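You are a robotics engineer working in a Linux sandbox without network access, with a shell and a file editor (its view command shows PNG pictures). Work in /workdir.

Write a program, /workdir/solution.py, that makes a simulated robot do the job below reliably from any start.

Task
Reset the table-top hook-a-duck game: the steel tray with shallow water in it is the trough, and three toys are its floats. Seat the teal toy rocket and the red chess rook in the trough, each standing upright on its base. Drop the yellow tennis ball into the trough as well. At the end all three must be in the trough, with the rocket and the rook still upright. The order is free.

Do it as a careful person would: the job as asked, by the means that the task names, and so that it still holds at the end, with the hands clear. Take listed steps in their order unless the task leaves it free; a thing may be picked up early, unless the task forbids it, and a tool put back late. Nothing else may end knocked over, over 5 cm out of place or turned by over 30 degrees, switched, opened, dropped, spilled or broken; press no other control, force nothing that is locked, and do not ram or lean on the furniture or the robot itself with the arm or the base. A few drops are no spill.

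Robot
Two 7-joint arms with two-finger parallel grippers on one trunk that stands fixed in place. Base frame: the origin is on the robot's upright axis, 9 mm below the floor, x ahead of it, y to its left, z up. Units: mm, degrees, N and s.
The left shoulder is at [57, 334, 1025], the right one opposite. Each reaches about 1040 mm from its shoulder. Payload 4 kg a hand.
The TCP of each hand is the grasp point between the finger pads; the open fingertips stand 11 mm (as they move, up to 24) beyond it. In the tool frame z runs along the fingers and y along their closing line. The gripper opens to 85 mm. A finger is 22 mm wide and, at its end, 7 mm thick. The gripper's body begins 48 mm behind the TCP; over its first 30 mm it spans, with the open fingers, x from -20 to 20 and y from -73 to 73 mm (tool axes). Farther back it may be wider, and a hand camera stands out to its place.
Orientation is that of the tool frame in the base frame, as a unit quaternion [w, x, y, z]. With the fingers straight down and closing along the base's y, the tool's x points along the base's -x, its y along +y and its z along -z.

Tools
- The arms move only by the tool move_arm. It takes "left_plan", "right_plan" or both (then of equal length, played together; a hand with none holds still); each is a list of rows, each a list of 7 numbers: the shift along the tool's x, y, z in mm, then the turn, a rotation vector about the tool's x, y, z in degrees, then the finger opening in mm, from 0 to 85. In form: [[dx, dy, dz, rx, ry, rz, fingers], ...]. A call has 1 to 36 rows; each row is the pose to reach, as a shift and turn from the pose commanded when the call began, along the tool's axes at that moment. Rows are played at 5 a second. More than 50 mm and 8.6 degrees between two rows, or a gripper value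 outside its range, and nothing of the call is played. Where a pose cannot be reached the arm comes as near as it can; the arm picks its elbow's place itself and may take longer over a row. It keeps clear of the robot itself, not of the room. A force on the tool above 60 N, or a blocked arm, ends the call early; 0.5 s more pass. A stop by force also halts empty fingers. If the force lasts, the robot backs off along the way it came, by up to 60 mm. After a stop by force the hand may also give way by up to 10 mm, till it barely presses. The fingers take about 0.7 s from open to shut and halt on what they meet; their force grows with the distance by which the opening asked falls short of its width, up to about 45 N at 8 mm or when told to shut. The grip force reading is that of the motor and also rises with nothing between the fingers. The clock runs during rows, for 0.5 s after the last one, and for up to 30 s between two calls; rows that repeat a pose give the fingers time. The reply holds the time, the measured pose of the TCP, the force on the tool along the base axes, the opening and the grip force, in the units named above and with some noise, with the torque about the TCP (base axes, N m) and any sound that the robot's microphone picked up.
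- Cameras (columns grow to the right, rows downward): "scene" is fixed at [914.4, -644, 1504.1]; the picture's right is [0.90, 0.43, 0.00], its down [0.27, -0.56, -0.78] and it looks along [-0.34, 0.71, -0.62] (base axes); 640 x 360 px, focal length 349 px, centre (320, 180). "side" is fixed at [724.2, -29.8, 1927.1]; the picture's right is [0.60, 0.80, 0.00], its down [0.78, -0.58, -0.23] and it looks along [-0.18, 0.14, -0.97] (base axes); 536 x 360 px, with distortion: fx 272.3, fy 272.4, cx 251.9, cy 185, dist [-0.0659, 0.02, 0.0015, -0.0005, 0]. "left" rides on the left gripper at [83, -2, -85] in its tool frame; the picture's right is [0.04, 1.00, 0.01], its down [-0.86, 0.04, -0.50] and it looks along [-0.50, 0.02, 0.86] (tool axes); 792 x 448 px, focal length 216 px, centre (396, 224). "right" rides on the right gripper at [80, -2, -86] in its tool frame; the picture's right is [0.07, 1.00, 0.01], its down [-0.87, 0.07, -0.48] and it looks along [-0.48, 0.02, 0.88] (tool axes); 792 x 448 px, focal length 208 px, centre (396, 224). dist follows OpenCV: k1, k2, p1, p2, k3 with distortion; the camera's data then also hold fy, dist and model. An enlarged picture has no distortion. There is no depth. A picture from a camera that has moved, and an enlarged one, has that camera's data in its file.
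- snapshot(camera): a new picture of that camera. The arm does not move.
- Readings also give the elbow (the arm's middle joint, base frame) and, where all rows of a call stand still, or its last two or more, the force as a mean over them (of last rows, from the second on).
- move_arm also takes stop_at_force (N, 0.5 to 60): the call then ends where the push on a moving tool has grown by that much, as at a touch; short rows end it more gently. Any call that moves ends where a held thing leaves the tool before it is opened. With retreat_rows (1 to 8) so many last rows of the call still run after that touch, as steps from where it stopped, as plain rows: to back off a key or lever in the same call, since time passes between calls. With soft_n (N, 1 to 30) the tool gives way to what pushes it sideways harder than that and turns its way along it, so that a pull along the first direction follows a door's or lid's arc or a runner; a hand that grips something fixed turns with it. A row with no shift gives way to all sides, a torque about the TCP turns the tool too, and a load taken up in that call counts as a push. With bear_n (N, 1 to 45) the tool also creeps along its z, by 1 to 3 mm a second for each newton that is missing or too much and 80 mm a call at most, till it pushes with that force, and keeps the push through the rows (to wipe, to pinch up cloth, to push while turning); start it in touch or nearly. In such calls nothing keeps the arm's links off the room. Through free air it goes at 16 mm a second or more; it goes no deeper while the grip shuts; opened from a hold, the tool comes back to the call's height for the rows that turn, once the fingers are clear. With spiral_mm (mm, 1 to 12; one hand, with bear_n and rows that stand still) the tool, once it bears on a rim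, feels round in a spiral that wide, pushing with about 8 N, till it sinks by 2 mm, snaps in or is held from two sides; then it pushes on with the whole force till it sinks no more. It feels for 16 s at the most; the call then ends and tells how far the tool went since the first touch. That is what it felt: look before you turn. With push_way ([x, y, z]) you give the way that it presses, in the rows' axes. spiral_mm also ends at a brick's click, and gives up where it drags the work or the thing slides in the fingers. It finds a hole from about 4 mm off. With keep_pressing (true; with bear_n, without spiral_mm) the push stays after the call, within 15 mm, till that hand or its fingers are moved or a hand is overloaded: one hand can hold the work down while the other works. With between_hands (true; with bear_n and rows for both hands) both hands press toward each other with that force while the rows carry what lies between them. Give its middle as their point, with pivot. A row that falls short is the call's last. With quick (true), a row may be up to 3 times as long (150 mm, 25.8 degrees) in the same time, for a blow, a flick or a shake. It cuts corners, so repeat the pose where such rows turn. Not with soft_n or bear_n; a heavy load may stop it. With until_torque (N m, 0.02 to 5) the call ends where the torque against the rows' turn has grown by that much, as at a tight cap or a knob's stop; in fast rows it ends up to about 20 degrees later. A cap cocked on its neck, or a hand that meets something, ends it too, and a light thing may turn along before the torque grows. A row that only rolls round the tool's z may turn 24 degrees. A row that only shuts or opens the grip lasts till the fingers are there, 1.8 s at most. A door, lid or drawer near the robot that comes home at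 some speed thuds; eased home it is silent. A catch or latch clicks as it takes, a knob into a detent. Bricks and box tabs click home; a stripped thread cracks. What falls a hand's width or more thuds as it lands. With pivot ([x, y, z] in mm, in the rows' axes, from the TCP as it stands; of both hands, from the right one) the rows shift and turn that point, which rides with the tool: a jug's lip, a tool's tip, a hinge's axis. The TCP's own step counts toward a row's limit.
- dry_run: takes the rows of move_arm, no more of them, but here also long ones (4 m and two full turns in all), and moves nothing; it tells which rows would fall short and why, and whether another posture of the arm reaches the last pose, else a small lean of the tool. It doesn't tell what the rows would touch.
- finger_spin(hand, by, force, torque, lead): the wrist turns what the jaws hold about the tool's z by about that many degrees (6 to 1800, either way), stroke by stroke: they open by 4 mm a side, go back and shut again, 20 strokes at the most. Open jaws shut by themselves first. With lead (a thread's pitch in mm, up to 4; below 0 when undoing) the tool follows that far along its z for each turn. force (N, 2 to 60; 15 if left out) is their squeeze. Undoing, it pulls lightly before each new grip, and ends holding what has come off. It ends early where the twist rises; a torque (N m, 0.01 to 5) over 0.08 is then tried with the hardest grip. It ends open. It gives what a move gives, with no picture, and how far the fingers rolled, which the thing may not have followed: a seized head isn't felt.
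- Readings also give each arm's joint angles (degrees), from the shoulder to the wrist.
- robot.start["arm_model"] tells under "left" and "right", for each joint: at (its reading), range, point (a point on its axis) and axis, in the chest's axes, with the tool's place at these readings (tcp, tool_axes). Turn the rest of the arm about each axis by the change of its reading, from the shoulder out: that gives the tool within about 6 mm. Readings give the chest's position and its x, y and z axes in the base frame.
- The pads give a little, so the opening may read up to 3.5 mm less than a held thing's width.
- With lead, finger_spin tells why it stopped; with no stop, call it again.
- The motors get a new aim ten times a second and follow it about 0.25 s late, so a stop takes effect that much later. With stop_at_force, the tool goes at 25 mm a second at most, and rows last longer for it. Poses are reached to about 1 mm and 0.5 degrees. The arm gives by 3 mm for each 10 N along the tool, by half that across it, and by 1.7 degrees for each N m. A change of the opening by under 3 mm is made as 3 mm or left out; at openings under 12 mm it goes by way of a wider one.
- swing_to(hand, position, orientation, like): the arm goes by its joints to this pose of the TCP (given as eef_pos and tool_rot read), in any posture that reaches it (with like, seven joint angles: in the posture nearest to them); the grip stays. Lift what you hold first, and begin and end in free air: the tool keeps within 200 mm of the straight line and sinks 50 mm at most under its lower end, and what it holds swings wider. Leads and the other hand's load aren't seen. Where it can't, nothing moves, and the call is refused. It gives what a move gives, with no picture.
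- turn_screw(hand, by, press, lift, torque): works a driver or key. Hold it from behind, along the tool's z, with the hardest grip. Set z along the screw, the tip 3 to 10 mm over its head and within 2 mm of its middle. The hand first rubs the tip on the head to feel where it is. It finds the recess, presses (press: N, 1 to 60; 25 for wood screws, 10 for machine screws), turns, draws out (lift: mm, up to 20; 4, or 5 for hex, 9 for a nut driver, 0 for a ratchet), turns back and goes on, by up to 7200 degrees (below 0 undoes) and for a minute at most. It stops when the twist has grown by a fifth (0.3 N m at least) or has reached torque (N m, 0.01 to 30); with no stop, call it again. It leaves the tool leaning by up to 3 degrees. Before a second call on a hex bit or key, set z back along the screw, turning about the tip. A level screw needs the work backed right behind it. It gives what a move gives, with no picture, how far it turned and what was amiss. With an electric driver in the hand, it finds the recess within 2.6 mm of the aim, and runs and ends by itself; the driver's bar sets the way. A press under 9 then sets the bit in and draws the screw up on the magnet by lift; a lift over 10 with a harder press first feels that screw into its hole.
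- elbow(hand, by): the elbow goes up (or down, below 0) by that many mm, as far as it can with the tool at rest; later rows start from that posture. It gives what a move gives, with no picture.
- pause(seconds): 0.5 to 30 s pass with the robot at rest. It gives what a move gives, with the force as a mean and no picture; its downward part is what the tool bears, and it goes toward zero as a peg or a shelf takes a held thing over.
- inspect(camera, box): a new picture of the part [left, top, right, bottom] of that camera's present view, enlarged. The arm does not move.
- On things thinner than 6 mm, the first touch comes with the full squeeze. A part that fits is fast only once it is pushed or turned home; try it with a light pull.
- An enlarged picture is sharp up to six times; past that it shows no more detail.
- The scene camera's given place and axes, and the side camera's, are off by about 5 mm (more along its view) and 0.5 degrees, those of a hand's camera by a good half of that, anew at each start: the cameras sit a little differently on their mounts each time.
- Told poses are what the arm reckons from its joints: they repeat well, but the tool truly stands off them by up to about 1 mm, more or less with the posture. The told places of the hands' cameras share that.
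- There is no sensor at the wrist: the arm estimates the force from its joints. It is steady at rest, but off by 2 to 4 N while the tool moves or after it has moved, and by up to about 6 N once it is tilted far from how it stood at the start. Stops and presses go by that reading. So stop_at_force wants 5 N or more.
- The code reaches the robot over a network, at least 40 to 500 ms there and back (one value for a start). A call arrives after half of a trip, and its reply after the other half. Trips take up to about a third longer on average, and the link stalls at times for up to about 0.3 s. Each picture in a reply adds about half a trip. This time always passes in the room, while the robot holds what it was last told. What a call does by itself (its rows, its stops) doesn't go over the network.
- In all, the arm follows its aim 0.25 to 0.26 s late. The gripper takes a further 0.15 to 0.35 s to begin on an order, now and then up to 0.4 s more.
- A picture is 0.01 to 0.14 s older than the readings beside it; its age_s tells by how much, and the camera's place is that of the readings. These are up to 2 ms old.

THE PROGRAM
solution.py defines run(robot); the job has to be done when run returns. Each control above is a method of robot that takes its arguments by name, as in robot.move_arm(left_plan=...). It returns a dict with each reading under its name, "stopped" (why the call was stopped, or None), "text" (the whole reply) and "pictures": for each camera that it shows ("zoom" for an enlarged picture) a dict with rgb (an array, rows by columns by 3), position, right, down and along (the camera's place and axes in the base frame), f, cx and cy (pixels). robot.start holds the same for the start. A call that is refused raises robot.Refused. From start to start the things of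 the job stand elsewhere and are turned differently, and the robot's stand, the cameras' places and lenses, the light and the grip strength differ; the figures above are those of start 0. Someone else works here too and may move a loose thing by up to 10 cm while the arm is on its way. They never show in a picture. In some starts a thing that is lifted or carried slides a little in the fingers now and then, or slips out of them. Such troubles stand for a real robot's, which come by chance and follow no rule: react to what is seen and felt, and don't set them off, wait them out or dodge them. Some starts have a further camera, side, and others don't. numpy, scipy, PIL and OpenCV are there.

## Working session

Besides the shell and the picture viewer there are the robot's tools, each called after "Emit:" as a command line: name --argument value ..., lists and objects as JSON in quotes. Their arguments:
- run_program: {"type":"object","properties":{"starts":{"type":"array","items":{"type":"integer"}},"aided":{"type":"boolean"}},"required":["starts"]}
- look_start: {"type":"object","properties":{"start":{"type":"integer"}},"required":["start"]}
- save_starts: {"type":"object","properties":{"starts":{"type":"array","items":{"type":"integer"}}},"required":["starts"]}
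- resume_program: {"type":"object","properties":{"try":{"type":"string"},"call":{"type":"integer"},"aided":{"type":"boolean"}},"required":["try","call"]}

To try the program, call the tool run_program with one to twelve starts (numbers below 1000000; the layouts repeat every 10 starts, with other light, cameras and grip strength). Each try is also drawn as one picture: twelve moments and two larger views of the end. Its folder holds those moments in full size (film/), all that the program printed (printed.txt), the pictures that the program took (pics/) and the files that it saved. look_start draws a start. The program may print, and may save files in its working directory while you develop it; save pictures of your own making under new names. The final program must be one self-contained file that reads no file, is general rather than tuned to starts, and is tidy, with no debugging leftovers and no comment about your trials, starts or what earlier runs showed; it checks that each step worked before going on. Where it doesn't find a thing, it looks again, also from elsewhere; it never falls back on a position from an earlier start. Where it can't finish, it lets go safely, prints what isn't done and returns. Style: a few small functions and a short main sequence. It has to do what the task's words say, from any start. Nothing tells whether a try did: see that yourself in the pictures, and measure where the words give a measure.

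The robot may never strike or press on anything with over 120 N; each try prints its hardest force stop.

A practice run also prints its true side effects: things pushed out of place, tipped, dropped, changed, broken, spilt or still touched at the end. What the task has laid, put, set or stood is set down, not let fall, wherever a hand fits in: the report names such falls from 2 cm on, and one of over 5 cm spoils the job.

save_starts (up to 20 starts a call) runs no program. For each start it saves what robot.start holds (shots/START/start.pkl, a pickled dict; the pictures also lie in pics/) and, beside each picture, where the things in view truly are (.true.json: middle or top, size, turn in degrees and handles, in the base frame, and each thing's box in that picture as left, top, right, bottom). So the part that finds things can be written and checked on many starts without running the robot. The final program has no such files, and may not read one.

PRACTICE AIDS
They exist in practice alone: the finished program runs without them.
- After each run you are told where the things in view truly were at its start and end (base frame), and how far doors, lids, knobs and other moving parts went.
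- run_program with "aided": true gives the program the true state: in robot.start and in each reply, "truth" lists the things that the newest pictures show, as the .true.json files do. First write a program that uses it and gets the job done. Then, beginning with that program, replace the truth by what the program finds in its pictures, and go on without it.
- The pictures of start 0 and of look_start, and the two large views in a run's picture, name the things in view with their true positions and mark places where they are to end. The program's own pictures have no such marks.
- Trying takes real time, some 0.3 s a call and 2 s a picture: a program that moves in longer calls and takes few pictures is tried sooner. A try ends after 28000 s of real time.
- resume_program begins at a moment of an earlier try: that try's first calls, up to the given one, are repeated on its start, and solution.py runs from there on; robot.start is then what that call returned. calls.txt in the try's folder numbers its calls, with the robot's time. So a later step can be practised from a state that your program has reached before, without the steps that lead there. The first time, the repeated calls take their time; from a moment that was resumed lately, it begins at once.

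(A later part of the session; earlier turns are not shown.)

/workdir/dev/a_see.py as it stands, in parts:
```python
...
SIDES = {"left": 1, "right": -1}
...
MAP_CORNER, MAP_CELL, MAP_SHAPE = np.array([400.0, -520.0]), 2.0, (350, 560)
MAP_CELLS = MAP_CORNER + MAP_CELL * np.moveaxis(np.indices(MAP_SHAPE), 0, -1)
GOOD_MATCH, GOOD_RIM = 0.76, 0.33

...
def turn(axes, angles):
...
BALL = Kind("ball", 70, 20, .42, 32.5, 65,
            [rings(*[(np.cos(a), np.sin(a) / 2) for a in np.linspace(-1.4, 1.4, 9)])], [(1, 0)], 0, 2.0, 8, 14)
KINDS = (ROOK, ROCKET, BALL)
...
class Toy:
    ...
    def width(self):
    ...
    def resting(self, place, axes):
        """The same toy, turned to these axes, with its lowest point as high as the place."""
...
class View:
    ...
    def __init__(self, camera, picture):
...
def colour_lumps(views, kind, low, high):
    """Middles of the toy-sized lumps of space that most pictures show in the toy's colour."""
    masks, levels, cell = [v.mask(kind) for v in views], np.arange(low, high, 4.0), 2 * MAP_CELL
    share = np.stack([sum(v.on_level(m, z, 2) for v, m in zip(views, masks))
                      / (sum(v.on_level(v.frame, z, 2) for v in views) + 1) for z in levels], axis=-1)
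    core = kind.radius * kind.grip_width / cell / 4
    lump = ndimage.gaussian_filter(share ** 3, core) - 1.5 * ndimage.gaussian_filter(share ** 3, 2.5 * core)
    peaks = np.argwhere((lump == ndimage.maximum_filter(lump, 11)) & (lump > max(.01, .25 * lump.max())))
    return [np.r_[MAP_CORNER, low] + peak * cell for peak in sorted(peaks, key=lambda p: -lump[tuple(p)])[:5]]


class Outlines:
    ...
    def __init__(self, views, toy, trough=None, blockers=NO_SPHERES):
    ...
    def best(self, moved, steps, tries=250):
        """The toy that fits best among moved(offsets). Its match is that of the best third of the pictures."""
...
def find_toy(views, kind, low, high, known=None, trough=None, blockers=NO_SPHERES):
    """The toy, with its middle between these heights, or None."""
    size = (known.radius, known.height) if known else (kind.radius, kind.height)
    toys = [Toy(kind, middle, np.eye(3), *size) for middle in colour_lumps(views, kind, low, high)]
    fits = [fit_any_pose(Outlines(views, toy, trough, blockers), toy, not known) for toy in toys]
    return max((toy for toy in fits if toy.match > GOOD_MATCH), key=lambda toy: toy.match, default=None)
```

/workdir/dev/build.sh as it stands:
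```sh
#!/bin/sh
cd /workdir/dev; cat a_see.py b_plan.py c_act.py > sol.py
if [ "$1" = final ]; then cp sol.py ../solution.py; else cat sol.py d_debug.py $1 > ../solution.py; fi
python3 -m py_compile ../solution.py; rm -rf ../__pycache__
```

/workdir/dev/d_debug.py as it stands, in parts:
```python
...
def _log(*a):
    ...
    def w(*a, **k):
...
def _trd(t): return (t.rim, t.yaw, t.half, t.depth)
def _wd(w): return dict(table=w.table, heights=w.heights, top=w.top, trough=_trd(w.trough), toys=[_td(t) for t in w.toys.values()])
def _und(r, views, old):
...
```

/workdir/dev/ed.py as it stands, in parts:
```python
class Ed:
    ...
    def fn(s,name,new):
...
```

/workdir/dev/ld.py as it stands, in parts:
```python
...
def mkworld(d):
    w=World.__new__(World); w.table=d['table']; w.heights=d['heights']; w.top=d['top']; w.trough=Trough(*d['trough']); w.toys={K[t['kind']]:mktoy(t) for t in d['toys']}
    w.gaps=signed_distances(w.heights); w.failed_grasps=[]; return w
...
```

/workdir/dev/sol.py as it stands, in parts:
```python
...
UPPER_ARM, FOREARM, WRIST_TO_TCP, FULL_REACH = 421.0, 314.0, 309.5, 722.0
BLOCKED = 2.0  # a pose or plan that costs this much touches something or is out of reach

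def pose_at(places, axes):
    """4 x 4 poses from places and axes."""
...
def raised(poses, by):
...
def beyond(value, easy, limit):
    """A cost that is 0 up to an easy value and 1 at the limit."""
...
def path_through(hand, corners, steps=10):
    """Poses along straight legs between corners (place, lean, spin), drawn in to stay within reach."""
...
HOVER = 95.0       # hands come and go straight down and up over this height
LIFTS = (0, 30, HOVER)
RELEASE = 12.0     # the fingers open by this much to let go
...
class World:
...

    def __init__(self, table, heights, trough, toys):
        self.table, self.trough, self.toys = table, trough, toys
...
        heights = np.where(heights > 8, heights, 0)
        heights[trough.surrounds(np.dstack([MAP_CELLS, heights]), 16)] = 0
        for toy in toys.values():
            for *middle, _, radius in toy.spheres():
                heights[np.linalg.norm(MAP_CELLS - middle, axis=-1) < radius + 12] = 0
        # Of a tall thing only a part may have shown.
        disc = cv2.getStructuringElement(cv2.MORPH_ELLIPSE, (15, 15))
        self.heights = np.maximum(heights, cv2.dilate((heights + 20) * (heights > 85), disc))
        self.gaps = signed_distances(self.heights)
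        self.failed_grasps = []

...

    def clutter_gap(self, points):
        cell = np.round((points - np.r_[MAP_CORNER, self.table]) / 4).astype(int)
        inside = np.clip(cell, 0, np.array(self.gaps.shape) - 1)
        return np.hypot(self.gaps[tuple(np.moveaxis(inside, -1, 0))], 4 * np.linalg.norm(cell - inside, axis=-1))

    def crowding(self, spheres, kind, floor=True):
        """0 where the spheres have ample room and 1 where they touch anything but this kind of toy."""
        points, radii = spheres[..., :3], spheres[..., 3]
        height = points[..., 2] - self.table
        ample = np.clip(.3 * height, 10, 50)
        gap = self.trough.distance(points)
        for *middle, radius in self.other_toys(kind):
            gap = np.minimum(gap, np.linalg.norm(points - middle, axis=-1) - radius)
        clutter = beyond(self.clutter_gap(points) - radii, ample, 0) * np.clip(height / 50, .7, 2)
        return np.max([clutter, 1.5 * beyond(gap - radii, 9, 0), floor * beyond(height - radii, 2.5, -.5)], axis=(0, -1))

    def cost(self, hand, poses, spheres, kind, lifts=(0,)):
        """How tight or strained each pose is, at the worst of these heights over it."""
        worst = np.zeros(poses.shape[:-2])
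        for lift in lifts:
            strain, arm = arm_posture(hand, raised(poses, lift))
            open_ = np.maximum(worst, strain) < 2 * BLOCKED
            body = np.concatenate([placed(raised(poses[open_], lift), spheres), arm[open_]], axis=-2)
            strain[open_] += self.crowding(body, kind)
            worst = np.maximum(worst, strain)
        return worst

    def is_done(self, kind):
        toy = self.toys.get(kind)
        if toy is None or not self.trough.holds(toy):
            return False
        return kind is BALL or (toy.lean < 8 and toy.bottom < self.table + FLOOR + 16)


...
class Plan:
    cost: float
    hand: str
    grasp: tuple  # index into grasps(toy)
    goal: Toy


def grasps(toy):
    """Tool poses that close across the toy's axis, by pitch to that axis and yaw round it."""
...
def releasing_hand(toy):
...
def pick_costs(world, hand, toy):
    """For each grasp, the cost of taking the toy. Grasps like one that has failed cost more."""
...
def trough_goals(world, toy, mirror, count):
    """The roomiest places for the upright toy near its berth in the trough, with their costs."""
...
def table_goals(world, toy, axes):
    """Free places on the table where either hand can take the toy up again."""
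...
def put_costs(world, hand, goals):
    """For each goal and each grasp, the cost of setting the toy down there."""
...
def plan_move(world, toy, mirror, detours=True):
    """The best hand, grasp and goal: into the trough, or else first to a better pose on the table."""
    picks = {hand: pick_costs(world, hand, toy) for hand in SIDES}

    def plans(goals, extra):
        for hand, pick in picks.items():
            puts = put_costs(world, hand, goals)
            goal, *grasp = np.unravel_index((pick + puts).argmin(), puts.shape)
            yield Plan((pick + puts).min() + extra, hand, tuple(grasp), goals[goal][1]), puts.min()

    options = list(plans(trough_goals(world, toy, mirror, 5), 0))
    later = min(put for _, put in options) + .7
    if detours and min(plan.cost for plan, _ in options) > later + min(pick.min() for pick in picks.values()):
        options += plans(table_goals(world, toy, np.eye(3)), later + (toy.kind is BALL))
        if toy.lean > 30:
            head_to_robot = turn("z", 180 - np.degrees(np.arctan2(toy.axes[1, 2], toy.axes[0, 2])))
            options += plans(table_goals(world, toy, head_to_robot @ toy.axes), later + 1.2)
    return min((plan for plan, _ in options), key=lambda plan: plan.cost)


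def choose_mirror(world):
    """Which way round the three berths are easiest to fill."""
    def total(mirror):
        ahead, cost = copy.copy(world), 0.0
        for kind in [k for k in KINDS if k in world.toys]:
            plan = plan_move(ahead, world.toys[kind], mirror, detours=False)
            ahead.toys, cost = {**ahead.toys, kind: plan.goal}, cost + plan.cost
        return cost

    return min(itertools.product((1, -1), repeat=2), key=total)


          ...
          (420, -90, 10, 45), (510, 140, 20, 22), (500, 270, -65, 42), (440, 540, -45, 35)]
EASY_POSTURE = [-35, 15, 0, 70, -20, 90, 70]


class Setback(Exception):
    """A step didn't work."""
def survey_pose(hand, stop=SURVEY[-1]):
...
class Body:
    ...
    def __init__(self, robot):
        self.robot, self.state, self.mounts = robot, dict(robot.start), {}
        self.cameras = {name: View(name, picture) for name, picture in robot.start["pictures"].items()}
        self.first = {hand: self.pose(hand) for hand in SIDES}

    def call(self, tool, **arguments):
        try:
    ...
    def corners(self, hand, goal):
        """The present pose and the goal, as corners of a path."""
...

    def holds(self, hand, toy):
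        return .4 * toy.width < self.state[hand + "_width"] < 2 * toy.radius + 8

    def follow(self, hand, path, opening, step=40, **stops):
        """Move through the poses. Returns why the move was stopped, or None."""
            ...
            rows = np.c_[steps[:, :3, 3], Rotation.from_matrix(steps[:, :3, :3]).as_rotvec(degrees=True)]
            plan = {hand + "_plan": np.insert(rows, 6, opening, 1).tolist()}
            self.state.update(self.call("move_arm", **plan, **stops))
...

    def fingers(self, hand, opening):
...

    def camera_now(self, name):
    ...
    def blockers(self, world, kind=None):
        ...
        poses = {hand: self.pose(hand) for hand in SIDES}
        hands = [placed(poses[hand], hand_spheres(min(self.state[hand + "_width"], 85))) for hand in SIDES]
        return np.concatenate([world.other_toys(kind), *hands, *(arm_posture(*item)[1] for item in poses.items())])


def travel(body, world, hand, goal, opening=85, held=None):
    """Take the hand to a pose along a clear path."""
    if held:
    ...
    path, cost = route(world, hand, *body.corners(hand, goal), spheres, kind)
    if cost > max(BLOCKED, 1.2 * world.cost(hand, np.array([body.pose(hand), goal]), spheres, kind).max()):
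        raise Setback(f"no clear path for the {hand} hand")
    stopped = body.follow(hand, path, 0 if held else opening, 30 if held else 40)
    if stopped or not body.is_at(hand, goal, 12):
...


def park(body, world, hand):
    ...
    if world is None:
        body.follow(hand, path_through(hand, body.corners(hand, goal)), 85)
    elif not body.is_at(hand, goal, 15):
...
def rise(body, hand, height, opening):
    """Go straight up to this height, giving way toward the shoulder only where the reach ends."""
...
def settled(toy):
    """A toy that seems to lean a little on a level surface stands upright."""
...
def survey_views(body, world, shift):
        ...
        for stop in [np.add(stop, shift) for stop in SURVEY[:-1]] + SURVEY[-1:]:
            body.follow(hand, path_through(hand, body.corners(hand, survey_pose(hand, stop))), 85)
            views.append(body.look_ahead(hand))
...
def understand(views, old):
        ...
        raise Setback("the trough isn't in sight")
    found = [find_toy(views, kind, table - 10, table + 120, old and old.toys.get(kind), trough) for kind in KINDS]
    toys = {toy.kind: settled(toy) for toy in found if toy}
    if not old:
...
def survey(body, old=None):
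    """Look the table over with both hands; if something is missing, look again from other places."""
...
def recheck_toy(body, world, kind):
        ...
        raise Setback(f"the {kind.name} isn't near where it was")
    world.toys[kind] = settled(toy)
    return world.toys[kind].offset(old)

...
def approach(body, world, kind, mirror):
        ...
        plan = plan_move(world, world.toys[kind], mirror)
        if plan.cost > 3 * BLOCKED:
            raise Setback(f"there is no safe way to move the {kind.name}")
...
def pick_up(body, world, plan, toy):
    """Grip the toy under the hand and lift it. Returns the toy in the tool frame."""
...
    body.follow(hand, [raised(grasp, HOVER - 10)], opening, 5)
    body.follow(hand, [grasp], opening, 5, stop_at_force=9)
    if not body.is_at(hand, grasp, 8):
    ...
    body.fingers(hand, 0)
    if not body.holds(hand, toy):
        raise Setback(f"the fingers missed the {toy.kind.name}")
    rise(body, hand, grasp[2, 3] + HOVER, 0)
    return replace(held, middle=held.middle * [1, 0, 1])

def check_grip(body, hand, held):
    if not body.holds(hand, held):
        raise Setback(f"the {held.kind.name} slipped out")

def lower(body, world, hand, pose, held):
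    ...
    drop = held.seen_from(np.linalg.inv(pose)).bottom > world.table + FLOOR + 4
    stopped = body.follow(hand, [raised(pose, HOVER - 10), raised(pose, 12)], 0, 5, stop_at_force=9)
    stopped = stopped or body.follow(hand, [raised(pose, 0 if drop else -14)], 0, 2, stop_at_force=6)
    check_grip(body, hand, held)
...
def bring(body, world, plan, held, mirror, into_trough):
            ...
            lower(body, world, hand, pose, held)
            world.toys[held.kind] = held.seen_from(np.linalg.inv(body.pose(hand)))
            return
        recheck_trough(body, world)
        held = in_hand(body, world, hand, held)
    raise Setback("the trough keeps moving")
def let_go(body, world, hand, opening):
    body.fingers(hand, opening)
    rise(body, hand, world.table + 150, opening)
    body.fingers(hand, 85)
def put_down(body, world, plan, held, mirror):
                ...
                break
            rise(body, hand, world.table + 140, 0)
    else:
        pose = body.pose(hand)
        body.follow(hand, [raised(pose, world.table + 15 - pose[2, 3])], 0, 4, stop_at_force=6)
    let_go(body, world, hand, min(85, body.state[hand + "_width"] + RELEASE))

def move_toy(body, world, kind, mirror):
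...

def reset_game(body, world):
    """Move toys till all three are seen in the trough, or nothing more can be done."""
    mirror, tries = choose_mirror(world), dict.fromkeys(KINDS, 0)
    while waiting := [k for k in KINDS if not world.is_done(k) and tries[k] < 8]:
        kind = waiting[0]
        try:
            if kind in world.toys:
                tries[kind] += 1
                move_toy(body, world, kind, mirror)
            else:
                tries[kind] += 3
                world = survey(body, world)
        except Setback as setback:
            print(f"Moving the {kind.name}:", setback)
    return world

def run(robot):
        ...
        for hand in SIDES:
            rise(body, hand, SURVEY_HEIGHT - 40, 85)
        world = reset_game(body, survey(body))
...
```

```bash
cd /workdir/dev; python3 - <<'E'
from ed import Ed
a=Ed('a_see.py')
a("key=lambda p: -lump[tuple(p)])[:5]]","key=lambda p: -lump[tuple(p)])[:6]]")
a('''    return max((toy for toy in fits if toy.match > GOOD_MATCH), key=lambda toy: toy.match, default=None)''',
'''    least = SURE_MATCH if known else GOOD_MATCH
    return max((toy for toy in fits if toy.match > least), key=lambda toy: toy.match, default=None)''')
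a("GOOD_MATCH, GOOD_RIM = 0.76, 0.33","GOOD_MATCH, SURE_MATCH, GOOD_RIM = 0.76, 0.8, 0.33")
b=Ed('b_plan.py')
b("BLOCKED = 2.0  # a pose or plan that costs this much touches something or is out of reach","BLOCKED = 2.5  # a pose that costs this much touches something or is out of reach")
b('''    def __init__(self, table, heights, trough, toys):
        self.table, self.trough, self.toys = table, trough, toys
        self.top = cv2.convexHull(np.float32(MAP_CELLS[ndimage.binary_opening(abs(heights) < 5, iterations=2)]))
''','''    def __init__(self, table, heights, trough, toys, old=None):
        self.table, self.trough, self.toys = table, trough, toys
        self.last_seen = {**old.last_seen, **toys} if old else dict(toys)
        self.set_down = old.set_down if old else set()
        level = np.argwhere(ndimage.binary_opening(abs(heights) < 5, iterations=2))
        top = cv2.fillConvexPoly(np.zeros(MAP_SHAPE, np.uint8), cv2.convexHull(np.int32(level[:, ::-1])), 1)
        self.inland = MAP_CELL * (ndimage.distance_transform_edt(top) - ndimage.distance_transform_edt(1 - top))
''')
b('''    def clutter_gap(''','''    def from_edge(self, points):
        """How far the points lie inside the table's edge."""
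        cells = np.clip(np.int32((points[..., :2] - MAP_CORNER) / MAP_CELL), 0, np.array(MAP_SHAPE) - 1)
        return self.inland[cells[..., 0], cells[..., 1]]

    def clutter_gap(''')
b('''        return np.max([clutter, 1.5 * beyond(gap - radii, 9, 0), floor * beyond(height - radii, 2.5, -.5)], axis=(0, -1))
''','''        if kind in self.toys and self.toys[kind].bottom < self.table - 10:
            height = height + (self.table - self.toys[kind].bottom) * (self.from_edge(points) < -radii - 10)
        ground = floor * beyond(height - radii, 2.5, -.5)
        return np.max([clutter, 1.5 * beyond(gap - radii, 9, 0), ground], axis=(0, -1))
''')
b('''        """How tight or strained each pose is, at the worst of these heights over it."""''','''        """How tight or strained each pose is, at the worst of these heights over it. Infinite if blocked."""''')
b("< 2 * BLOCKED","< BLOCKED")
b("        return worst\n","        return np.where(worst < BLOCKED, worst, np.inf)\n")
b("(toy.lean < 8 and toy.bottom","(kind in self.set_down and toy.lean < 8 and toy.bottom")
b('''    later = min(put for _, put in options) + .7
''','''    later = min(2 * BLOCKED, *(put for _, put in options)) + .7
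''')
b("cost + plan.cost\n","cost + min(plan.cost, BLOCKED + plan.put_cost, 3 * BLOCKED)\n")
b('''    cost: float
    hand: str
''','''    cost: float
    put_cost: float  # of setting the toy down, with the best hand and grasp for that alone
    hand: str
''')
i=b.s.index("    def plans(goals, extra):"); j=b.s.index("def choose_mirror")
b(b.s[i:j],'''    def best(goals, extra):
        puts = np.array([put_costs(world, hand, goals) for hand in SIDES])
        costs = picks[:, None] + puts + extra
        hand, goal, *grasp = np.unravel_index(costs.argmin(), costs.shape)
        return Plan(costs.min(), puts.min(), list(SIDES)[hand], tuple(grasp), goals[goal][1])

    plans = [best(trough_goals(world, toy, mirror, 5), 0)]
    later = plans[0].put_cost + .7
    if detours and plans[0].cost > later + picks.min():
        plans.append(best(table_goals(world, toy, np.eye(3)), later + (toy.kind is BALL)))
        if toy.lean > 30 and toy.kind is not BALL:
            head_to_robot = turn("z", 180 - np.degrees(np.arctan2(toy.axes[1, 2], toy.axes[0, 2])))
            plans.append(best(table_goals(world, toy, head_to_robot @ toy.axes), later + 1.2))
    return min(plans, key=lambda plan: plan.cost)


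''')
b("picks = {hand: pick_costs(world, hand, toy) for hand in SIDES}","picks = np.array([pick_costs(world, hand, toy) for hand in SIDES])")
c=Ed('c_act.py')
c('''        self.first = {hand: self.pose(hand) for hand in SIDES}
''','''        self.first = {hand: self.pose(hand) for hand in SIDES}
        self.openings = dict.fromkeys(SIDES, 85.0)
''')
c('''    def holds(self, hand, toy):
        return .4 * toy.width < self.state[hand + "_width"] < 2 * toy.radius + 8

    def follow(self, hand, path, opening, step=40, **stops):''','''    def width(self, hand):
        return min(self.state[hand + "_width"], 85.0)

    def holds(self, hand):
        return self.width(hand) > self.openings[hand] + 2.5

    def follow(self, hand, path, step=40, **stops):''')
c("np.insert(rows, 6, opening, 1)","np.insert(rows, 6, self.openings[hand], 1)")
c('''        self.state.update(self.call("move_arm", **{hand + "_plan": [[0, 0, 0, 0, 0, 0, float(opening)]] * 3}))
''','''        self.openings[hand] = min(float(opening), 85.0)
        self.state.update(self.call("move_arm", **{hand + "_plan": [[0, 0, 0, 0, 0, 0, self.openings[hand]]] * 3}))
''')
c('min(self.state[hand + "_width"], 85)))','self.width(hand)))')
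c("goal, opening=85, held=None","goal, held=None")
c('''    if cost > max(BLOCKED, 1.2 * world.cost(hand, np.array([body.pose(hand), goal]), spheres, kind).max()):
''','''    if cost > BLOCKED:
''')
c("path, 0 if held else opening, 30","path, 30")
c("body.corners(hand, goal)), 85)","body.corners(hand, goal)))")
c("survey_pose(hand, stop))), 85)","survey_pose(hand, stop))))")
c.fn('rise','''def rise(body, hand, height):
    """Go straight up to this height, giving way toward the shoulder only where the reach ends."""
    pose = body.pose(hand)
    if pose[2, 3] < height - 3:
        path = path_through(hand, body.corners(hand, raised(pose, 1.1 * (height - pose[2, 3]))), 11)
        body.follow(hand, path[:-1], 18)''')
c('''    found = [find_toy(views, kind, table - 10, table + 120, old and old.toys.get(kind), trough) for kind in KINDS]
''','''    low = table - (60 if old else 10)
    found = [find_toy(views, kind, low, table + 120, old and old.last_seen.get(kind), trough) for kind in KINDS]
''')
c("trough, toys)\n","trough, toys, old)\n")
c("    world.toys[kind] = settled(toy)\n","    world.toys[kind] = world.last_seen[kind] = settled(toy)\n")
c("if plan.cost > 3 * BLOCKED:","if plan.cost > 2 * BLOCKED:")
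c('''    hand, grasp, opening = plan.hand, grasps(toy)[plan.grasp], toy.opening
    body.follow(hand, [raised(grasp, HOVER - 10)], opening, 5)
    body.follow(hand, [grasp], opening, 5,''','''    hand, grasp = plan.hand, grasps(toy)[plan.grasp]
    body.fingers(hand, toy.opening)
    body.follow(hand, [raised(grasp, HOVER - 10)], 5)
    body.follow(hand, [grasp], 5,''')
c('''    if not body.holds(hand, toy):
        raise Setback(f"the fingers missed the {toy.kind.name}")
    rise(body, hand, grasp[2, 3] + HOVER, 0)
''','''    if not .4 * toy.width < body.width(hand) < 2 * toy.radius + 8:
        raise Setback(f"the fingers missed the {toy.kind.name}")
    if body.width(hand) > 21:
        body.fingers(hand, body.width(hand) - SQUEEZE)
    world.set_down.discard(toy.kind)
    rise(body, hand, max(grasp[2, 3], world.table + 40) + HOVER)
''')
c('''EASY_POSTURE = [-35, 15, 0, 70, -20, 90, 70]
''','''EASY_POSTURE = [-35, 15, 0, 70, -20, 90, 70]
SQUEEZE = 8.0  # a full grip that doesn't snap shut behind a toy that slips
''')
c("    if not body.holds(hand, held):\n        raise","    if not body.holds(hand):\n        raise")
c("            if not body.holds(hand, held):","            if not body.holds(hand):")
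c("raised(pose, 12)], 0, 5,","raised(pose, 12)], 5,"); c("else -14)], 0, 2,","else -14)], 2,")
c("world.table + 140, 0)","world.table + 140)"); c("- pose[2, 3])], 0, 4,","- pose[2, 3])], 4,")
c("world.table + 150, opening)","world.table + 150)"); c('min(85, body.state[hand + "_width"] + RELEASE))','body.width(hand) + RELEASE)')
c("SURVEY_HEIGHT - 40, 85)","SURVEY_HEIGHT - 40)")
c('''np.linalg.inv(body.pose(hand)))
            return
''','''np.linalg.inv(body.pose(hand)))
            world.set_down.add(held.kind)
            return
''')
c.fn('reset_game','''def reset_game(body, world):
    """Move toys till all three are seen in the trough, or nothing more can be done."""
    mirror, tries = choose_mirror(world), dict.fromkeys(KINDS, 10)
    while waiting := [kind for kind in KINDS if not world.is_done(kind) and tries[kind] > 0]:
        kind = waiting[0]
        tries[kind] -= 1
        try:
            if kind in world.toys:
                move_toy(body, world, kind, mirror)
            else:
                world = survey(body, world)
                tries[kind] -= 0 if kind in world.toys else 5
        except Setback as setback:
            print(f"Moving the {kind.name}:", setback)
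    return world''')
d=Ed('d_debug.py'); d("top=w.top","inland=np.float32(w.inland)")
l=Ed('ld.py'); l("w.top=d['top'];","w.inland=d['inland']; w.set_down=set();")
E
cat > x_slip.py <<'E'

# ---- practice only: tip the toy over once
_S = {}
_bring = bring
def bring(body, world, plan, held, *a):
    r = np.random.default_rng(int(abs(body.first['left'][:3, 3].sum() * 10)))
    pick, where, az = ['rook', 'rocket'][r.integers(2)], ['table', 'table', 'trough'][r.integers(3)], r.uniform(0, 360)
    if not _S and pick == held.kind.name:
        _S[1] = 1; hand = plan.hand
        goals = table_goals(world, held, np.eye(3)) if where == 'table' else [(0, held.resting(np.r_[world.trough.rim[:2], world.table + 3], np.eye(3)))]
        for az in az + np.arange(0, 360, 20):
            ax = turn('zyz', [-az, 48, az]); opts = []
            for spin in range(0, 360, 30):
                for _, g in goals[:4]:
                    t = held.resting(np.r_[g.middle[:2], g.bottom + 4], ax @ turn('z', spin)); R = t.axes @ held.axes.T
                    opts.append(pose_at(t.middle - R @ held.middle, R))
            c = world.cost(hand, np.array(opts), releasing_hand(held), held.kind, LIFTS)
            if c.min() < .8: break
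        pose = opts[c.argmin()]
        print('SIMULATED TIP', pick, where, round(az)); _log('SLIP')
        travel(body, world, hand, raised(pose, HOVER), held=held); body.follow(hand, [pose], 10)
        o = body.openings[hand]; body.fingers(hand, body.width(hand) + 14); rise(body, hand, world.table + 150); body.fingers(hand, o)
    return _bring(body, world, plan, held, *a)
E
./build.sh x_slip.py
python3 -m pyflakes sol.py 2>&1 | head; grep -n "opening" c_act.py | cut -c1-120
```

```text
python3.13: No module named pyflakes
41:        self.openings = dict.fromkeys(SIDES, 85.0)
66:        return self.width(hand) > self.openings[hand] + 2.5
74:            plan = {hand + "_plan": np.insert(rows, 6, self.openings[hand], 1).tolist()}
80:    def fingers(self, hand, opening):
81:        self.openings[hand] = min(float(opening), 85.0)
82:        self.state.update(self.call("move_arm", **{hand + "_plan": [[0, 0, 0, 0, 0, 0, self.openings[hand]]] * 3}))
278:    body.fingers(hand, toy.opening)
334:def let_go(body, world, hand, opening):
335:    body.fingers(hand, opening)
366:        let_go(body, world, plan.hand, toy.opening)
```

Emit:
run_program --starts '[80,81,83,84,88,89]' --aided true

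```text
start 80: the program crashed; ended at 142 s after 77 calls; force stops 0; side effects: order rook is still touched; picture: runs/012_start80/film.png
truly, at the start (base frame, mm): toy rocket middle [857.0, 151.0, 789.0], turned 121.0 degrees; wash tank top [707.0, 9.0, 745.0], turned -97.0 degrees; chess rook middle [656.0, -111.0, 770.0], turned -53.0 degrees; tennis ball middle [897.0, -168.0, 779.0], turned 71.0 degrees; steel wash tank middle [707.0, 9.0, 777.0], turned -7.0 degrees; biscuit box middle [671.0, -316.0, 818.0], turned 71.0 degrees; spray primer can middle [773.0, 276.0, 827.0], turned -142.0 degrees; packing list middle [682.0, -297.0, 742.0], its own corners [[546.0, -185.0, 742.0], [532.0, -389.0, 743.0], [819.0, -409.0, 743.0], [833.0, -205.0, 742.0]], 100% lying open
truly, at the end (base frame, mm): toy rocket middle [857.0, 151.0, 789.0], turned 121.0 degrees; wash tank top [707.0, 9.0, 745.0], turned -97.0 degrees; chess rook middle [725.0, -121.0, 865.0], turned -54.0 degrees; tennis ball middle [897.0, -168.0, 779.0], turned 71.0 degrees; steel wash tank middle [707.0, 9.0, 777.0], turned -7.0 degrees; biscuit box middle [671.0, -316.0, 818.0], turned 71.0 degrees; ball holder middle [903.0, -159.0, 774.0], turned -94.0 degrees; packing list middle [682.0, -297.0, 742.0], its own corners [[546.0, -185.0, 742.0], [532.0, -389.0, 743.0], [819.0, -409.0, 743.0], [833.0, -205.0, 742.0]], 100% lying open; power brick middle [871.0, -341.0, 760.0], turned -100.0 degrees; travel adapter middle [989.0, -57.0, 766.0], turned -66.0 degrees; filament printer power switch middle [1082.0, -116.0, 771.0], turned to -7.0 degrees (shut -7.0, open 7.0); filament printer print key middle [1078.0, -169.0, 768.0], slid to -0.0 (shut 0.0, open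 2.0); postcard middle [984.0, 125.0, 748.0], its own corners [[951.0, 201.0, 747.0], [923.0, 68.0, 747.0], [1018.0, 48.0, 748.0], [1046.0, 181.0, 748.0]], 100% lying open; catalogue middle [978.0, 150.0, 745.0], turned -90.0 degrees; spray primer can middle [773.0, 276.0, 827.0], turned -142.0 degrees; filament spool middle [1082.0, -302.0, 850.0], turned -4.0 degrees
truly, parts that move: filament printer power switch turns from -7 (shut) to 7 (open) degrees: -7 at the start, -7 to -7 on the way, -7 at the end; filament printer print key slides from 0 (shut) to 2 (open) mm: -0 at the start, -0 to -0 on the way, -0 at the end
Moving the rook: the rook isn't between the fingers
Traceback (most recent call last):
  File "solution.py", line 1249, in run
    t = time.time(); _B['r'] = _R(robot); _run(_B['r']); _log('real', time.time() - t)
                                          ~~~~^^^^^^^^^
  File "solution.py", line 1185, in run
    world = reset_game(body, survey(body))
  File "solution.py", line 1171, in reset_game
    move_toy(body, world, kind, mirror)
    ~~~~~~~~^^^^^^^^^^^^^^^^^^^^^^^^^^^
  File "solution.py", line 1232, in move_toy
    _B['w'] = world; return _move_toy(body, world, *a)
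                            ~~~~~~~~~^^^^^^^^^^^^^^^^^
  File "solution.py", line 1157, in move_toy
    put_down(body, world, plan, held, mirror)
    ~~~~~~~~^^^^^^^^^^^^^^^^^^^^^^^^^^^^^^^^^
  File "solution.py", line 1134, in put_down
    bring(body, world, plan, held, mirror, attempt < 2 and world.trough.holds(plan.goal))
    ~~~~~^^^^^^^^^^^^^^^^^^^^^^^^^^^^^^^^^^^^^^^^^^^^^^^^^^^^^^^^^^^^^^^^^^^^^^^^^^^^^^^^
  File "solution.py", line 1259, in bring
    goals = table_goals(world, held, np.eye(3)) if where == 'table' else [(0, held.resting(np.r_[world.trough.rim[:2], world.table + 3], np.eye(3)))]
            ~~~~~~~~~~~^^^^^^^^^^^^^^^^^^^^^^^^
  File "solution.py", line 710, in table_goals
    inside = np.array([cv2.pointPolygonTest(world.top, (x, y), True) for x, y, _ in places])
                                            ^^^^^^^^^
AttributeError: 'World' object has no attribute 'top'

start 81: the program crashed; ended at 141 s after 56 calls; force stops 0; side effects: order rook is still touched; picture: runs/012_start81/film.png
truly, at the start (base frame, mm): toy rocket middle [639.0, 258.0, 709.0], turned -87.0 degrees; wash tank top [683.0, 53.0, 669.0], turned 17.0 degrees; chess rook middle [571.0, -70.0, 692.0], turned -100.0 degrees; tennis ball middle [873.0, -159.0, 702.0], turned -144.0 degrees; steel wash tank middle [683.0, 53.0, 698.0], turned 107.0 degrees; packing list middle [658.0, -272.0, 667.0], its own corners [[526.0, -162.0, 667.0], [510.0, -360.0, 667.0], [790.0, -382.0, 667.0], [806.0, -184.0, 667.0]], 100% lying open; washing-up liquid middle [810.0, 280.0, 768.0], turned 169.0 degrees
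truly, at the end (base frame, mm): toy rocket middle [639.0, 258.0, 709.0], turned -87.0 degrees; wash tank top [683.0, 53.0, 669.0], turned 17.0 degrees; chess rook middle [571.0, -71.0, 786.0], turned -100.0 degrees; tennis ball middle [873.0, -159.0, 702.0], turned -144.0 degrees; steel wash tank middle [683.0, 53.0, 698.0], turned 107.0 degrees; packing list middle [658.0, -272.0, 667.0], its own corners [[526.0, -162.0, 667.0], [510.0, -360.0, 667.0], [790.0, -382.0, 667.0], [806.0, -184.0, 667.0]], 100% lying open; ball holder middle [874.0, -139.0, 698.0], turned -94.0 degrees; power brick middle [841.0, -317.0, 683.0], turned -100.0 degrees; travel adapter middle [974.0, -6.0, 690.0], turned -99.0 degrees; washing-up liquid middle [810.0, 280.0, 768.0], turned 169.0 degrees
Traceback (most recent call last):
  File "solution.py", line 1249, in run
    t = time.time(); _B['r'] = _R(robot); _run(_B['r']); _log('real', time.time() - t)
                                          ~~~~^^^^^^^^^
  File "solution.py", line 1185, in run
    world = reset_game(body, survey(body))
  File "solution.py", line 1171, in reset_game
    move_toy(body, world, kind, mirror)
    ~~~~~~~~^^^^^^^^^^^^^^^^^^^^^^^^^^^
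  File "solution.py", line 1232, in move_toy
    _B['w'] = world; return _move_toy(body, world, *a)
                            ~~~~~~~~~^^^^^^^^^^^^^^^^^
  File "solution.py", line 1157, in move_toy
    put_down(body, world, plan, held, mirror)
    ~~~~~~~~^^^^^^^^^^^^^^^^^^^^^^^^^^^^^^^^^
  File "solution.py", line 1134, in put_down
    bring(body, world, plan, held, mirror, attempt < 2 and world.trough.holds(plan.goal))
    ~~~~~^^^^^^^^^^^^^^^^^^^^^^^^^^^^^^^^^^^^^^^^^^^^^^^^^^^^^^^^^^^^^^^^^^^^^^^^^^^^^^^^
  File "solution.py", line 1259, in bring
    goals = table_goals(world, held, np.eye(3)) if where == 'table' else [(0, held.resting(np.r_[world.trough.rim[:2], world.table + 3], np.eye(3)))]
            ~~~~~~~~~~~^^^^^^^^^^^^^^^^^^^^^^^^
  File "solution.py", line 710, in table_goals
    inside = np.array([cv2.pointPolygonTest(world.top, (x, y), True) for x, y, _ in places])
                                            ^^^^^^^^^
AttributeError: 'World' object has no attribute 'top'

start 83: the program crashed; ended at 192 s after 106 calls; force stops 0; side effects: order rook tipped; picture: runs/012_start83/film.png
truly, at the start (base frame, mm): toy rocket middle [532.0, 96.0, 783.0], turned 120.0 degrees; wash tank top [615.0, 282.0, 739.0], turned 116.0 degrees; chess rook middle [676.0, -36.0, 764.0], turned -45.0 degrees; tennis ball middle [859.0, -90.0, 770.0], turned -9.0 degrees; steel wash tank middle [615.0, 282.0, 771.0], turned -154.0 degrees; craft vinyl roll middle [585.0, -198.0, 890.0], turned 92.0 degrees; sweet bag middle [531.0, 521.0, 700.0], turned -85.0 degrees; craft vinyl roll middle [701.0, -210.0, 890.0], turned 170.0 degrees; garden leaflet middle [758.0, 490.0, 686.0], its own corners [[667.0, 419.0, 686.0], [801.0, 382.0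, 687.0], [850.0, 561.0, 686.0], [715.0, 598.0, 686.0]], 100% lying open; packing list middle [642.0, -239.0, 736.0], its own corners [[504.0, -141.0, 736.0], [503.0, -336.0, 736.0], [779.0, -337.0, 736.0], [780.0, -142.0, 736.0]], 100% lying open
truly, at the end (base frame, mm): toy rocket middle [532.0, 96.0, 783.0], turned 120.0 degrees; wash tank top [615.0, 282.0, 739.0], turned 116.0 degrees; chess rook middle [762.0, 132.0, 749.0], turned -66.0 degrees; tennis ball middle [859.0, -90.0, 770.0], turned -9.0 degrees; steel wash tank middle [615.0, 282.0, 771.0], turned -154.0 degrees
truly, parts that move: filament printer power switch turns from -7 (shut) to 7 (open) degrees: -7 at the start, -7 to -7 on the way, -7 at the end; filament printer print key slides from 0 (shut) to 2 (open) mm: -0 at the start, -0 to -0 on the way, -0 at the end; photo printer power key slides from 0 (shut) to 2 (open) mm: -0 at the start, -0 to -0 on the way, -0 at the end; photo printer print key slides from 0 (shut) to 2 (open) mm: -0 at the start, -0 to -0 on the way, -0 at the end
Putting the rook down: the left hand didn't arrive (stopped in row 9 (left hand): the held thing left the tool; the commanded pose is now the measured one)
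Traceback (most recent call last):
  File "solution.py", line 1249, in run
    t = time.time(); _B['r'] = _R(robot); _run(_B['r']); _log('real', time.time() - t)
                                          ~~~~^^^^^^^^^
  File "solution.py", line 1185, in run
    world = reset_game(body, survey(body))
  File "solution.py", line 1171, in reset_game
    move_toy(body, world, kind, mirror)
    ~~~~~~~~^^^^^^^^^^^^^^^^^^^^^^^^^^^
  File "solution.py", line 1232, in move_toy
    _B['w'] = world; return _move_toy(body, world, *a)
                            ~~~~~~~~~^^^^^^^^^^^^^^^^^
  File "solution.py", line 1149, in move_toy
    plan = approach(body, world, kind, mirror)
  File "solution.py", line 1052, in approach
    plan = plan_move(world, world.toys[kind], mirror)
  File "solution.py", line 1209, in w
    r = fn(*a, **k); after(r, *a); return r
  File "solution.py", line 741, in plan_move
    plans.append(best(table_goals(world, toy, np.eye(3)), later + (toy.kind is BALL)))
                      ~~~~~~~~~~~^^^^^^^^^^^^^^^^^^^^^^^
  File "solution.py", line 710, in table_goals
    inside = np.array([cv2.pointPolygonTest(world.top, (x, y), True) for x, y, _ in places])
                                            ^^^^^^^^^
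AttributeError: 'World' object has no attribute 'top'

start 84: the program ran to its end; ended at 369 s after 193 calls; force stops 0; side effects: order rook tipped; picture: runs/012_start84/film.png
truly, at the start (base frame, mm): toy rocket middle [769.0, 274.0, 791.0], turned -82.0 degrees; wash tank top [626.0, 178.0, 746.0], turned -10.0 degrees; chess rook middle [702.0, -64.0, 771.0], turned -179.0 degrees; tennis ball middle [917.0, -153.0, 782.0], turned -89.0 degrees; steel wash tank middle [626.0, 178.0, 778.0], turned 80.0 degrees; biscuit box middle [730.0, -289.0, 819.0], turned -108.0 degrees; sweet bag middle [610.0, 537.0, 707.0], turned -53.0 degrees
truly, at the end (base frame, mm): toy rocket middle [645.0, 129.0, 795.0], turned -99.0 degrees; wash tank top [626.0, 178.0, 746.0], turned -10.0 degrees; chess rook middle [603.0, 188.0, 762.0], turned 53.0 degrees; tennis ball middle [642.0, 216.0, 782.0], turned -22.0 degrees; steel wash tank middle [626.0, 178.0, 778.0], turned 80.0 degrees
truly, parts that move: filament printer power switch turns from -7 (shut) to 7 (open) degrees: -7 at the start, -7 to -7 on the way, -7 at the end; filament printer print key slides from 0 (shut) to 2 (open) mm: -0 at the start, -0 to -0 on the way, -0 at the end; photo printer power key slides from 0 (shut) to 2 (open) mm: -0 at the start, -0 to -0 on the way, -0 at the end; photo printer print key slides from 0 (shut) to 2 (open) mm: -0 at the start, -0 to -0 on the way, -0 at the end; photo printer output flap turns from 0 (shut) to 90 (open) degrees: 0 at the start, 0 to 0 on the way, 0 at the end
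SIMULATED TIP rook trough 141
Putting the rook down: the rook slipped out
Moving the rook: there is no safe way to move the rook
Moving the rook: there is no safe way to move the rook
Moving the rook: there is no safe way to move the rook
Moving the rook: there is no safe way to move the rook
Moving the rook: there is no safe way to move the rook
Moving the rook: there is no safe way to move the rook
Moving the rook: there is no safe way to move the rook
Moving the rook: there is no safe way to move the rook
Not done: rook

start 88: the program crashed; ended at 128 s after 57 calls; force stops 0; side effects: order rook is still touched; picture: runs/012_start88/film.png
truly, at the start (base frame, mm): toy rocket middle [599.0, 319.0, 783.0], turned -88.0 degrees; wash tank top [642.0, 74.0, 739.0], turned 74.0 degrees; chess rook middle [645.0, -44.0, 764.0], turned 30.0 degrees; tennis ball middle [867.0, -100.0, 772.0], turned -70.0 degrees; steel wash tank middle [642.0, 74.0, 771.0], turned 164.0 degrees; craft vinyl roll middle [728.0, -269.0, 891.0], turned -129.0 degrees; sweet bag middle [531.0, 537.0, 701.0], turned -80.0 degrees; packing list middle [666.0, -236.0, 737.0], its own corners [[523.0, -142.0, 737.0], [530.0, -340.0, 737.0], [809.0, -331.0, 740.0], [803.0, -133.0, 736.0]], 100% lying open; garden leaflet middle [758.0, 507.0, 687.0], its own corners [[667.0, 432.0, 686.0], [805.0, 399.0, 687.0], [848.0, 583.0, 686.0], [710.0, 615.0, 686.0]], 100% lying open
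truly, at the end (base frame, mm): toy rocket middle [599.0, 319.0, 783.0], turned -88.0 degrees; wash tank top [642.0, 74.0, 739.0], turned 74.0 degrees; chess rook middle [645.0, -43.0, 859.0], turned 30.0 degrees; tennis ball middle [867.0, -100.0, 772.0], turned -70.0 degrees; steel wash tank middle [642.0, 74.0, 771.0], turned 164.0 degrees; craft vinyl roll middle [728.0, -269.0, 891.0], turned -129.0 degrees; packing list middle [666.0, -236.0, 737.0], its own corners [[523.0, -142.0, 737.0], [530.0, -340.0, 737.0], [809.0, -331.0, 740.0], [803.0, -133.0, 736.0]], 100% lying open; ball holder middle [866.0, -81.0, 767.0], turned -88.0 degrees; power brick middle [853.0, -260.0, 753.0], turned 86.0 degrees; travel adapter middle [934.0, 60.0, 760.0], turned -91.0 degrees; postcard middle [916.0, 201.0, 742.0], its own corners [[877.0, 272.0, 741.0], [862.0, 141.0, 741.0], [956.0, 130.0, 742.0], [970.0, 262.0, 742.0]], 100% lying open; catalogue middle [908.0, 224.0, 739.0], turned -84.0 degrees; filament printer power switch middle [1034.0, -22.0, 765.0], turned to -7.0 degrees (shut -7.0, open 7.0); filament printer print key middle [1035.0, -73.0, 762.0], slid to -0.0 (shut 0.0, open 2.0); filament spool middle [1054.0, -204.0, 843.0], turned 2.0 degrees
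truly, parts that move: filament printer power switch turns from -7 (shut) to 7 (open) degrees: -7 at the start, -7 to -7 on the way, -7 at the end; filament printer print key slides from 0 (shut) to 2 (open) mm: -0 at the start, -0 to -0 on the way, -0 at the end
Traceback (most recent call last):
  File "solution.py", line 1249, in run
    t = time.time(); _B['r'] = _R(robot); _run(_B['r']); _log('real', time.time() - t)
                                          ~~~~^^^^^^^^^
  File "solution.py", line 1185, in run
    world = reset_game(body, survey(body))
  File "solution.py", line 1171, in reset_game
    move_toy(body, world, kind, mirror)
    ~~~~~~~~^^^^^^^^^^^^^^^^^^^^^^^^^^^
  File "solution.py", line 1232, in move_toy
    _B['w'] = world; return _move_toy(body, world, *a)
                            ~~~~~~~~~^^^^^^^^^^^^^^^^^
  File "solution.py", line 1157, in move_toy
    put_down(body, world, plan, held, mirror)
    ~~~~~~~~^^^^^^^^^^^^^^^^^^^^^^^^^^^^^^^^^
  File "solution.py", line 1134, in put_down
    bring(body, world, plan, held, mirror, attempt < 2 and world.trough.holds(plan.goal))
    ~~~~~^^^^^^^^^^^^^^^^^^^^^^^^^^^^^^^^^^^^^^^^^^^^^^^^^^^^^^^^^^^^^^^^^^^^^^^^^^^^^^^^
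  File "solution.py", line 1259, in bring
    goals = table_goals(world, held, np.eye(3)) if where == 'table' else [(0, held.resting(np.r_[world.trough.rim[:2], world.table + 3], np.eye(3)))]
            ~~~~~~~~~~~^^^^^^^^^^^^^^^^^^^^^^^^
  File "solution.py", line 710, in table_goals
    inside = np.array([cv2.pointPolygonTest(world.top, (x, y), True) for x, y, _ in places])
                                            ^^^^^^^^^
AttributeError: 'World' object has no attribute 'top'

start 89: the program crashed; ended at 260 s after 171 calls; force stops 0; side effects: toy rocket tipped; picture: runs/012_start89/film.png
truly, at the start (base frame, mm): toy rocket middle [616.0, 215.0, 699.0], turned -5.0 degrees; wash tank top [635.0, 70.0, 660.0], turned -86.0 degrees; chess rook middle [665.0, -34.0, 682.0], turned 82.0 degrees; tennis ball middle [912.0, -64.0, 692.0], turned -56.0 degrees; steel wash tank middle [635.0, 70.0, 689.0], turned 4.0 degrees; packing list middle [707.0, -206.0, 658.0], its own corners [[569.0, -110.0, 658.0], [570.0, -304.0, 658.0], [845.0, -303.0, 658.0], [844.0, -109.0, 657.0]], 100% lying open; sweet bag middle [579.0, 557.0, 626.0], turned -75.0 degrees
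truly, at the end (base frame, mm): toy rocket middle [617.0, 68.0, 675.0], turned -178.0 degrees; wash tank top [635.0, 70.0, 660.0], turned -86.0 degrees; chess rook middle [689.0, 35.0, 686.0], turned 40.0 degrees; tennis ball middle [912.0, -64.0, 692.0], turned -56.0 degrees; steel wash tank middle [635.0, 70.0, 689.0], turned 4.0 degrees
truly, parts that move: filament printer power switch turns from -7 (shut) to 7 (open) degrees: -7 at the start, -7 to -7 on the way, -7 at the end; filament printer print key slides from 0 (shut) to 2 (open) mm: -0 at the start, -0 to -0 on the way, -0 at the end; photo printer power key slides from 0 (shut) to 2 (open) mm: -0 at the start, -0 to -0 on the way, -0 at the end; photo printer print key slides from 0 (shut) to 2 (open) mm: -0 at the start, -0 to -0 on the way, -0 at the end
Moving the rook: the rook isn't between the fingers
SIMULATED TIP rocket trough 127
Putting the rocket down: the rocket slipped out
Moving the rocket: the rook can't be made out in the trough from here
Moving the rook: there is no safe way to move the rook
Moving the rook: there is no safe way to move the rook
Moving the rook: there is no safe way to move the rook
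Moving the rook: there is no safe way to move the rook
Moving the rook: there is no safe way to move the rook
Moving the rook: there is no safe way to move the rook
Moving the rook: there is no safe way to move the rook
Traceback (most recent call last):
  File "solution.py", line 1249, in run
    t = time.time(); _B['r'] = _R(robot); _run(_B['r']); _log('real', time.time() - t)
                                          ~~~~^^^^^^^^^
  File "solution.py", line 1185, in run
    world = reset_game(body, survey(body))
  File "solution.py", line 1171, in reset_game
    move_toy(body, world, kind, mirror)
    ~~~~~~~~^^^^^^^^^^^^^^^^^^^^^^^^^^^
  File "solution.py", line 1232, in move_toy
    _B['w'] = world; return _move_toy(body, world, *a)
                            ~~~~~~~~~^^^^^^^^^^^^^^^^^
  File "solution.py", line 1149, in move_toy
    plan = approach(body, world, kind, mirror)
  File "solution.py", line 1052, in approach
    plan = plan_move(world, world.toys[kind], mirror)
  File "solution.py", line 1209, in w
    r = fn(*a, **k); after(r, *a); return r
  File "solution.py", line 741, in plan_move
    plans.append(best(table_goals(world, toy, np.eye(3)), later + (toy.kind is BALL)))
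                      ~~~~~~~~~~~^^^^^^^^^^^^^^^^^^^^^^^
  File "solution.py", line 710, in table_goals
    inside = np.array([cv2.pointPolygonTest(world.top, (x, y), True) for x, y, _ in places])
                                            ^^^^^^^^^
AttributeError: 'World' object has no attribute 'top'
```

```bash
cd /workdir; python3 dev/sm.py runs/012*
```

```text
Traceback (most recent call last):
  File "/workdir/dev/sm.py", line 14, in <module>
    print(d[-11:],f'trough m>={min(tm):.2f} e<={max(te):.1f};',' '.join(f'{k} m>={min(x[0] for x in v):.2f} e<={max(x[1] for x in v):.1f};' for k,v in em.items()),' '.join(f'{p[1][:3]}:{p[2]}{p[3]}/{p[4]}' for p in pl if p),f'route<={max(rt):.2f}')
                               ~~~^^^^
ValueError: min() iterable argument is empty
```

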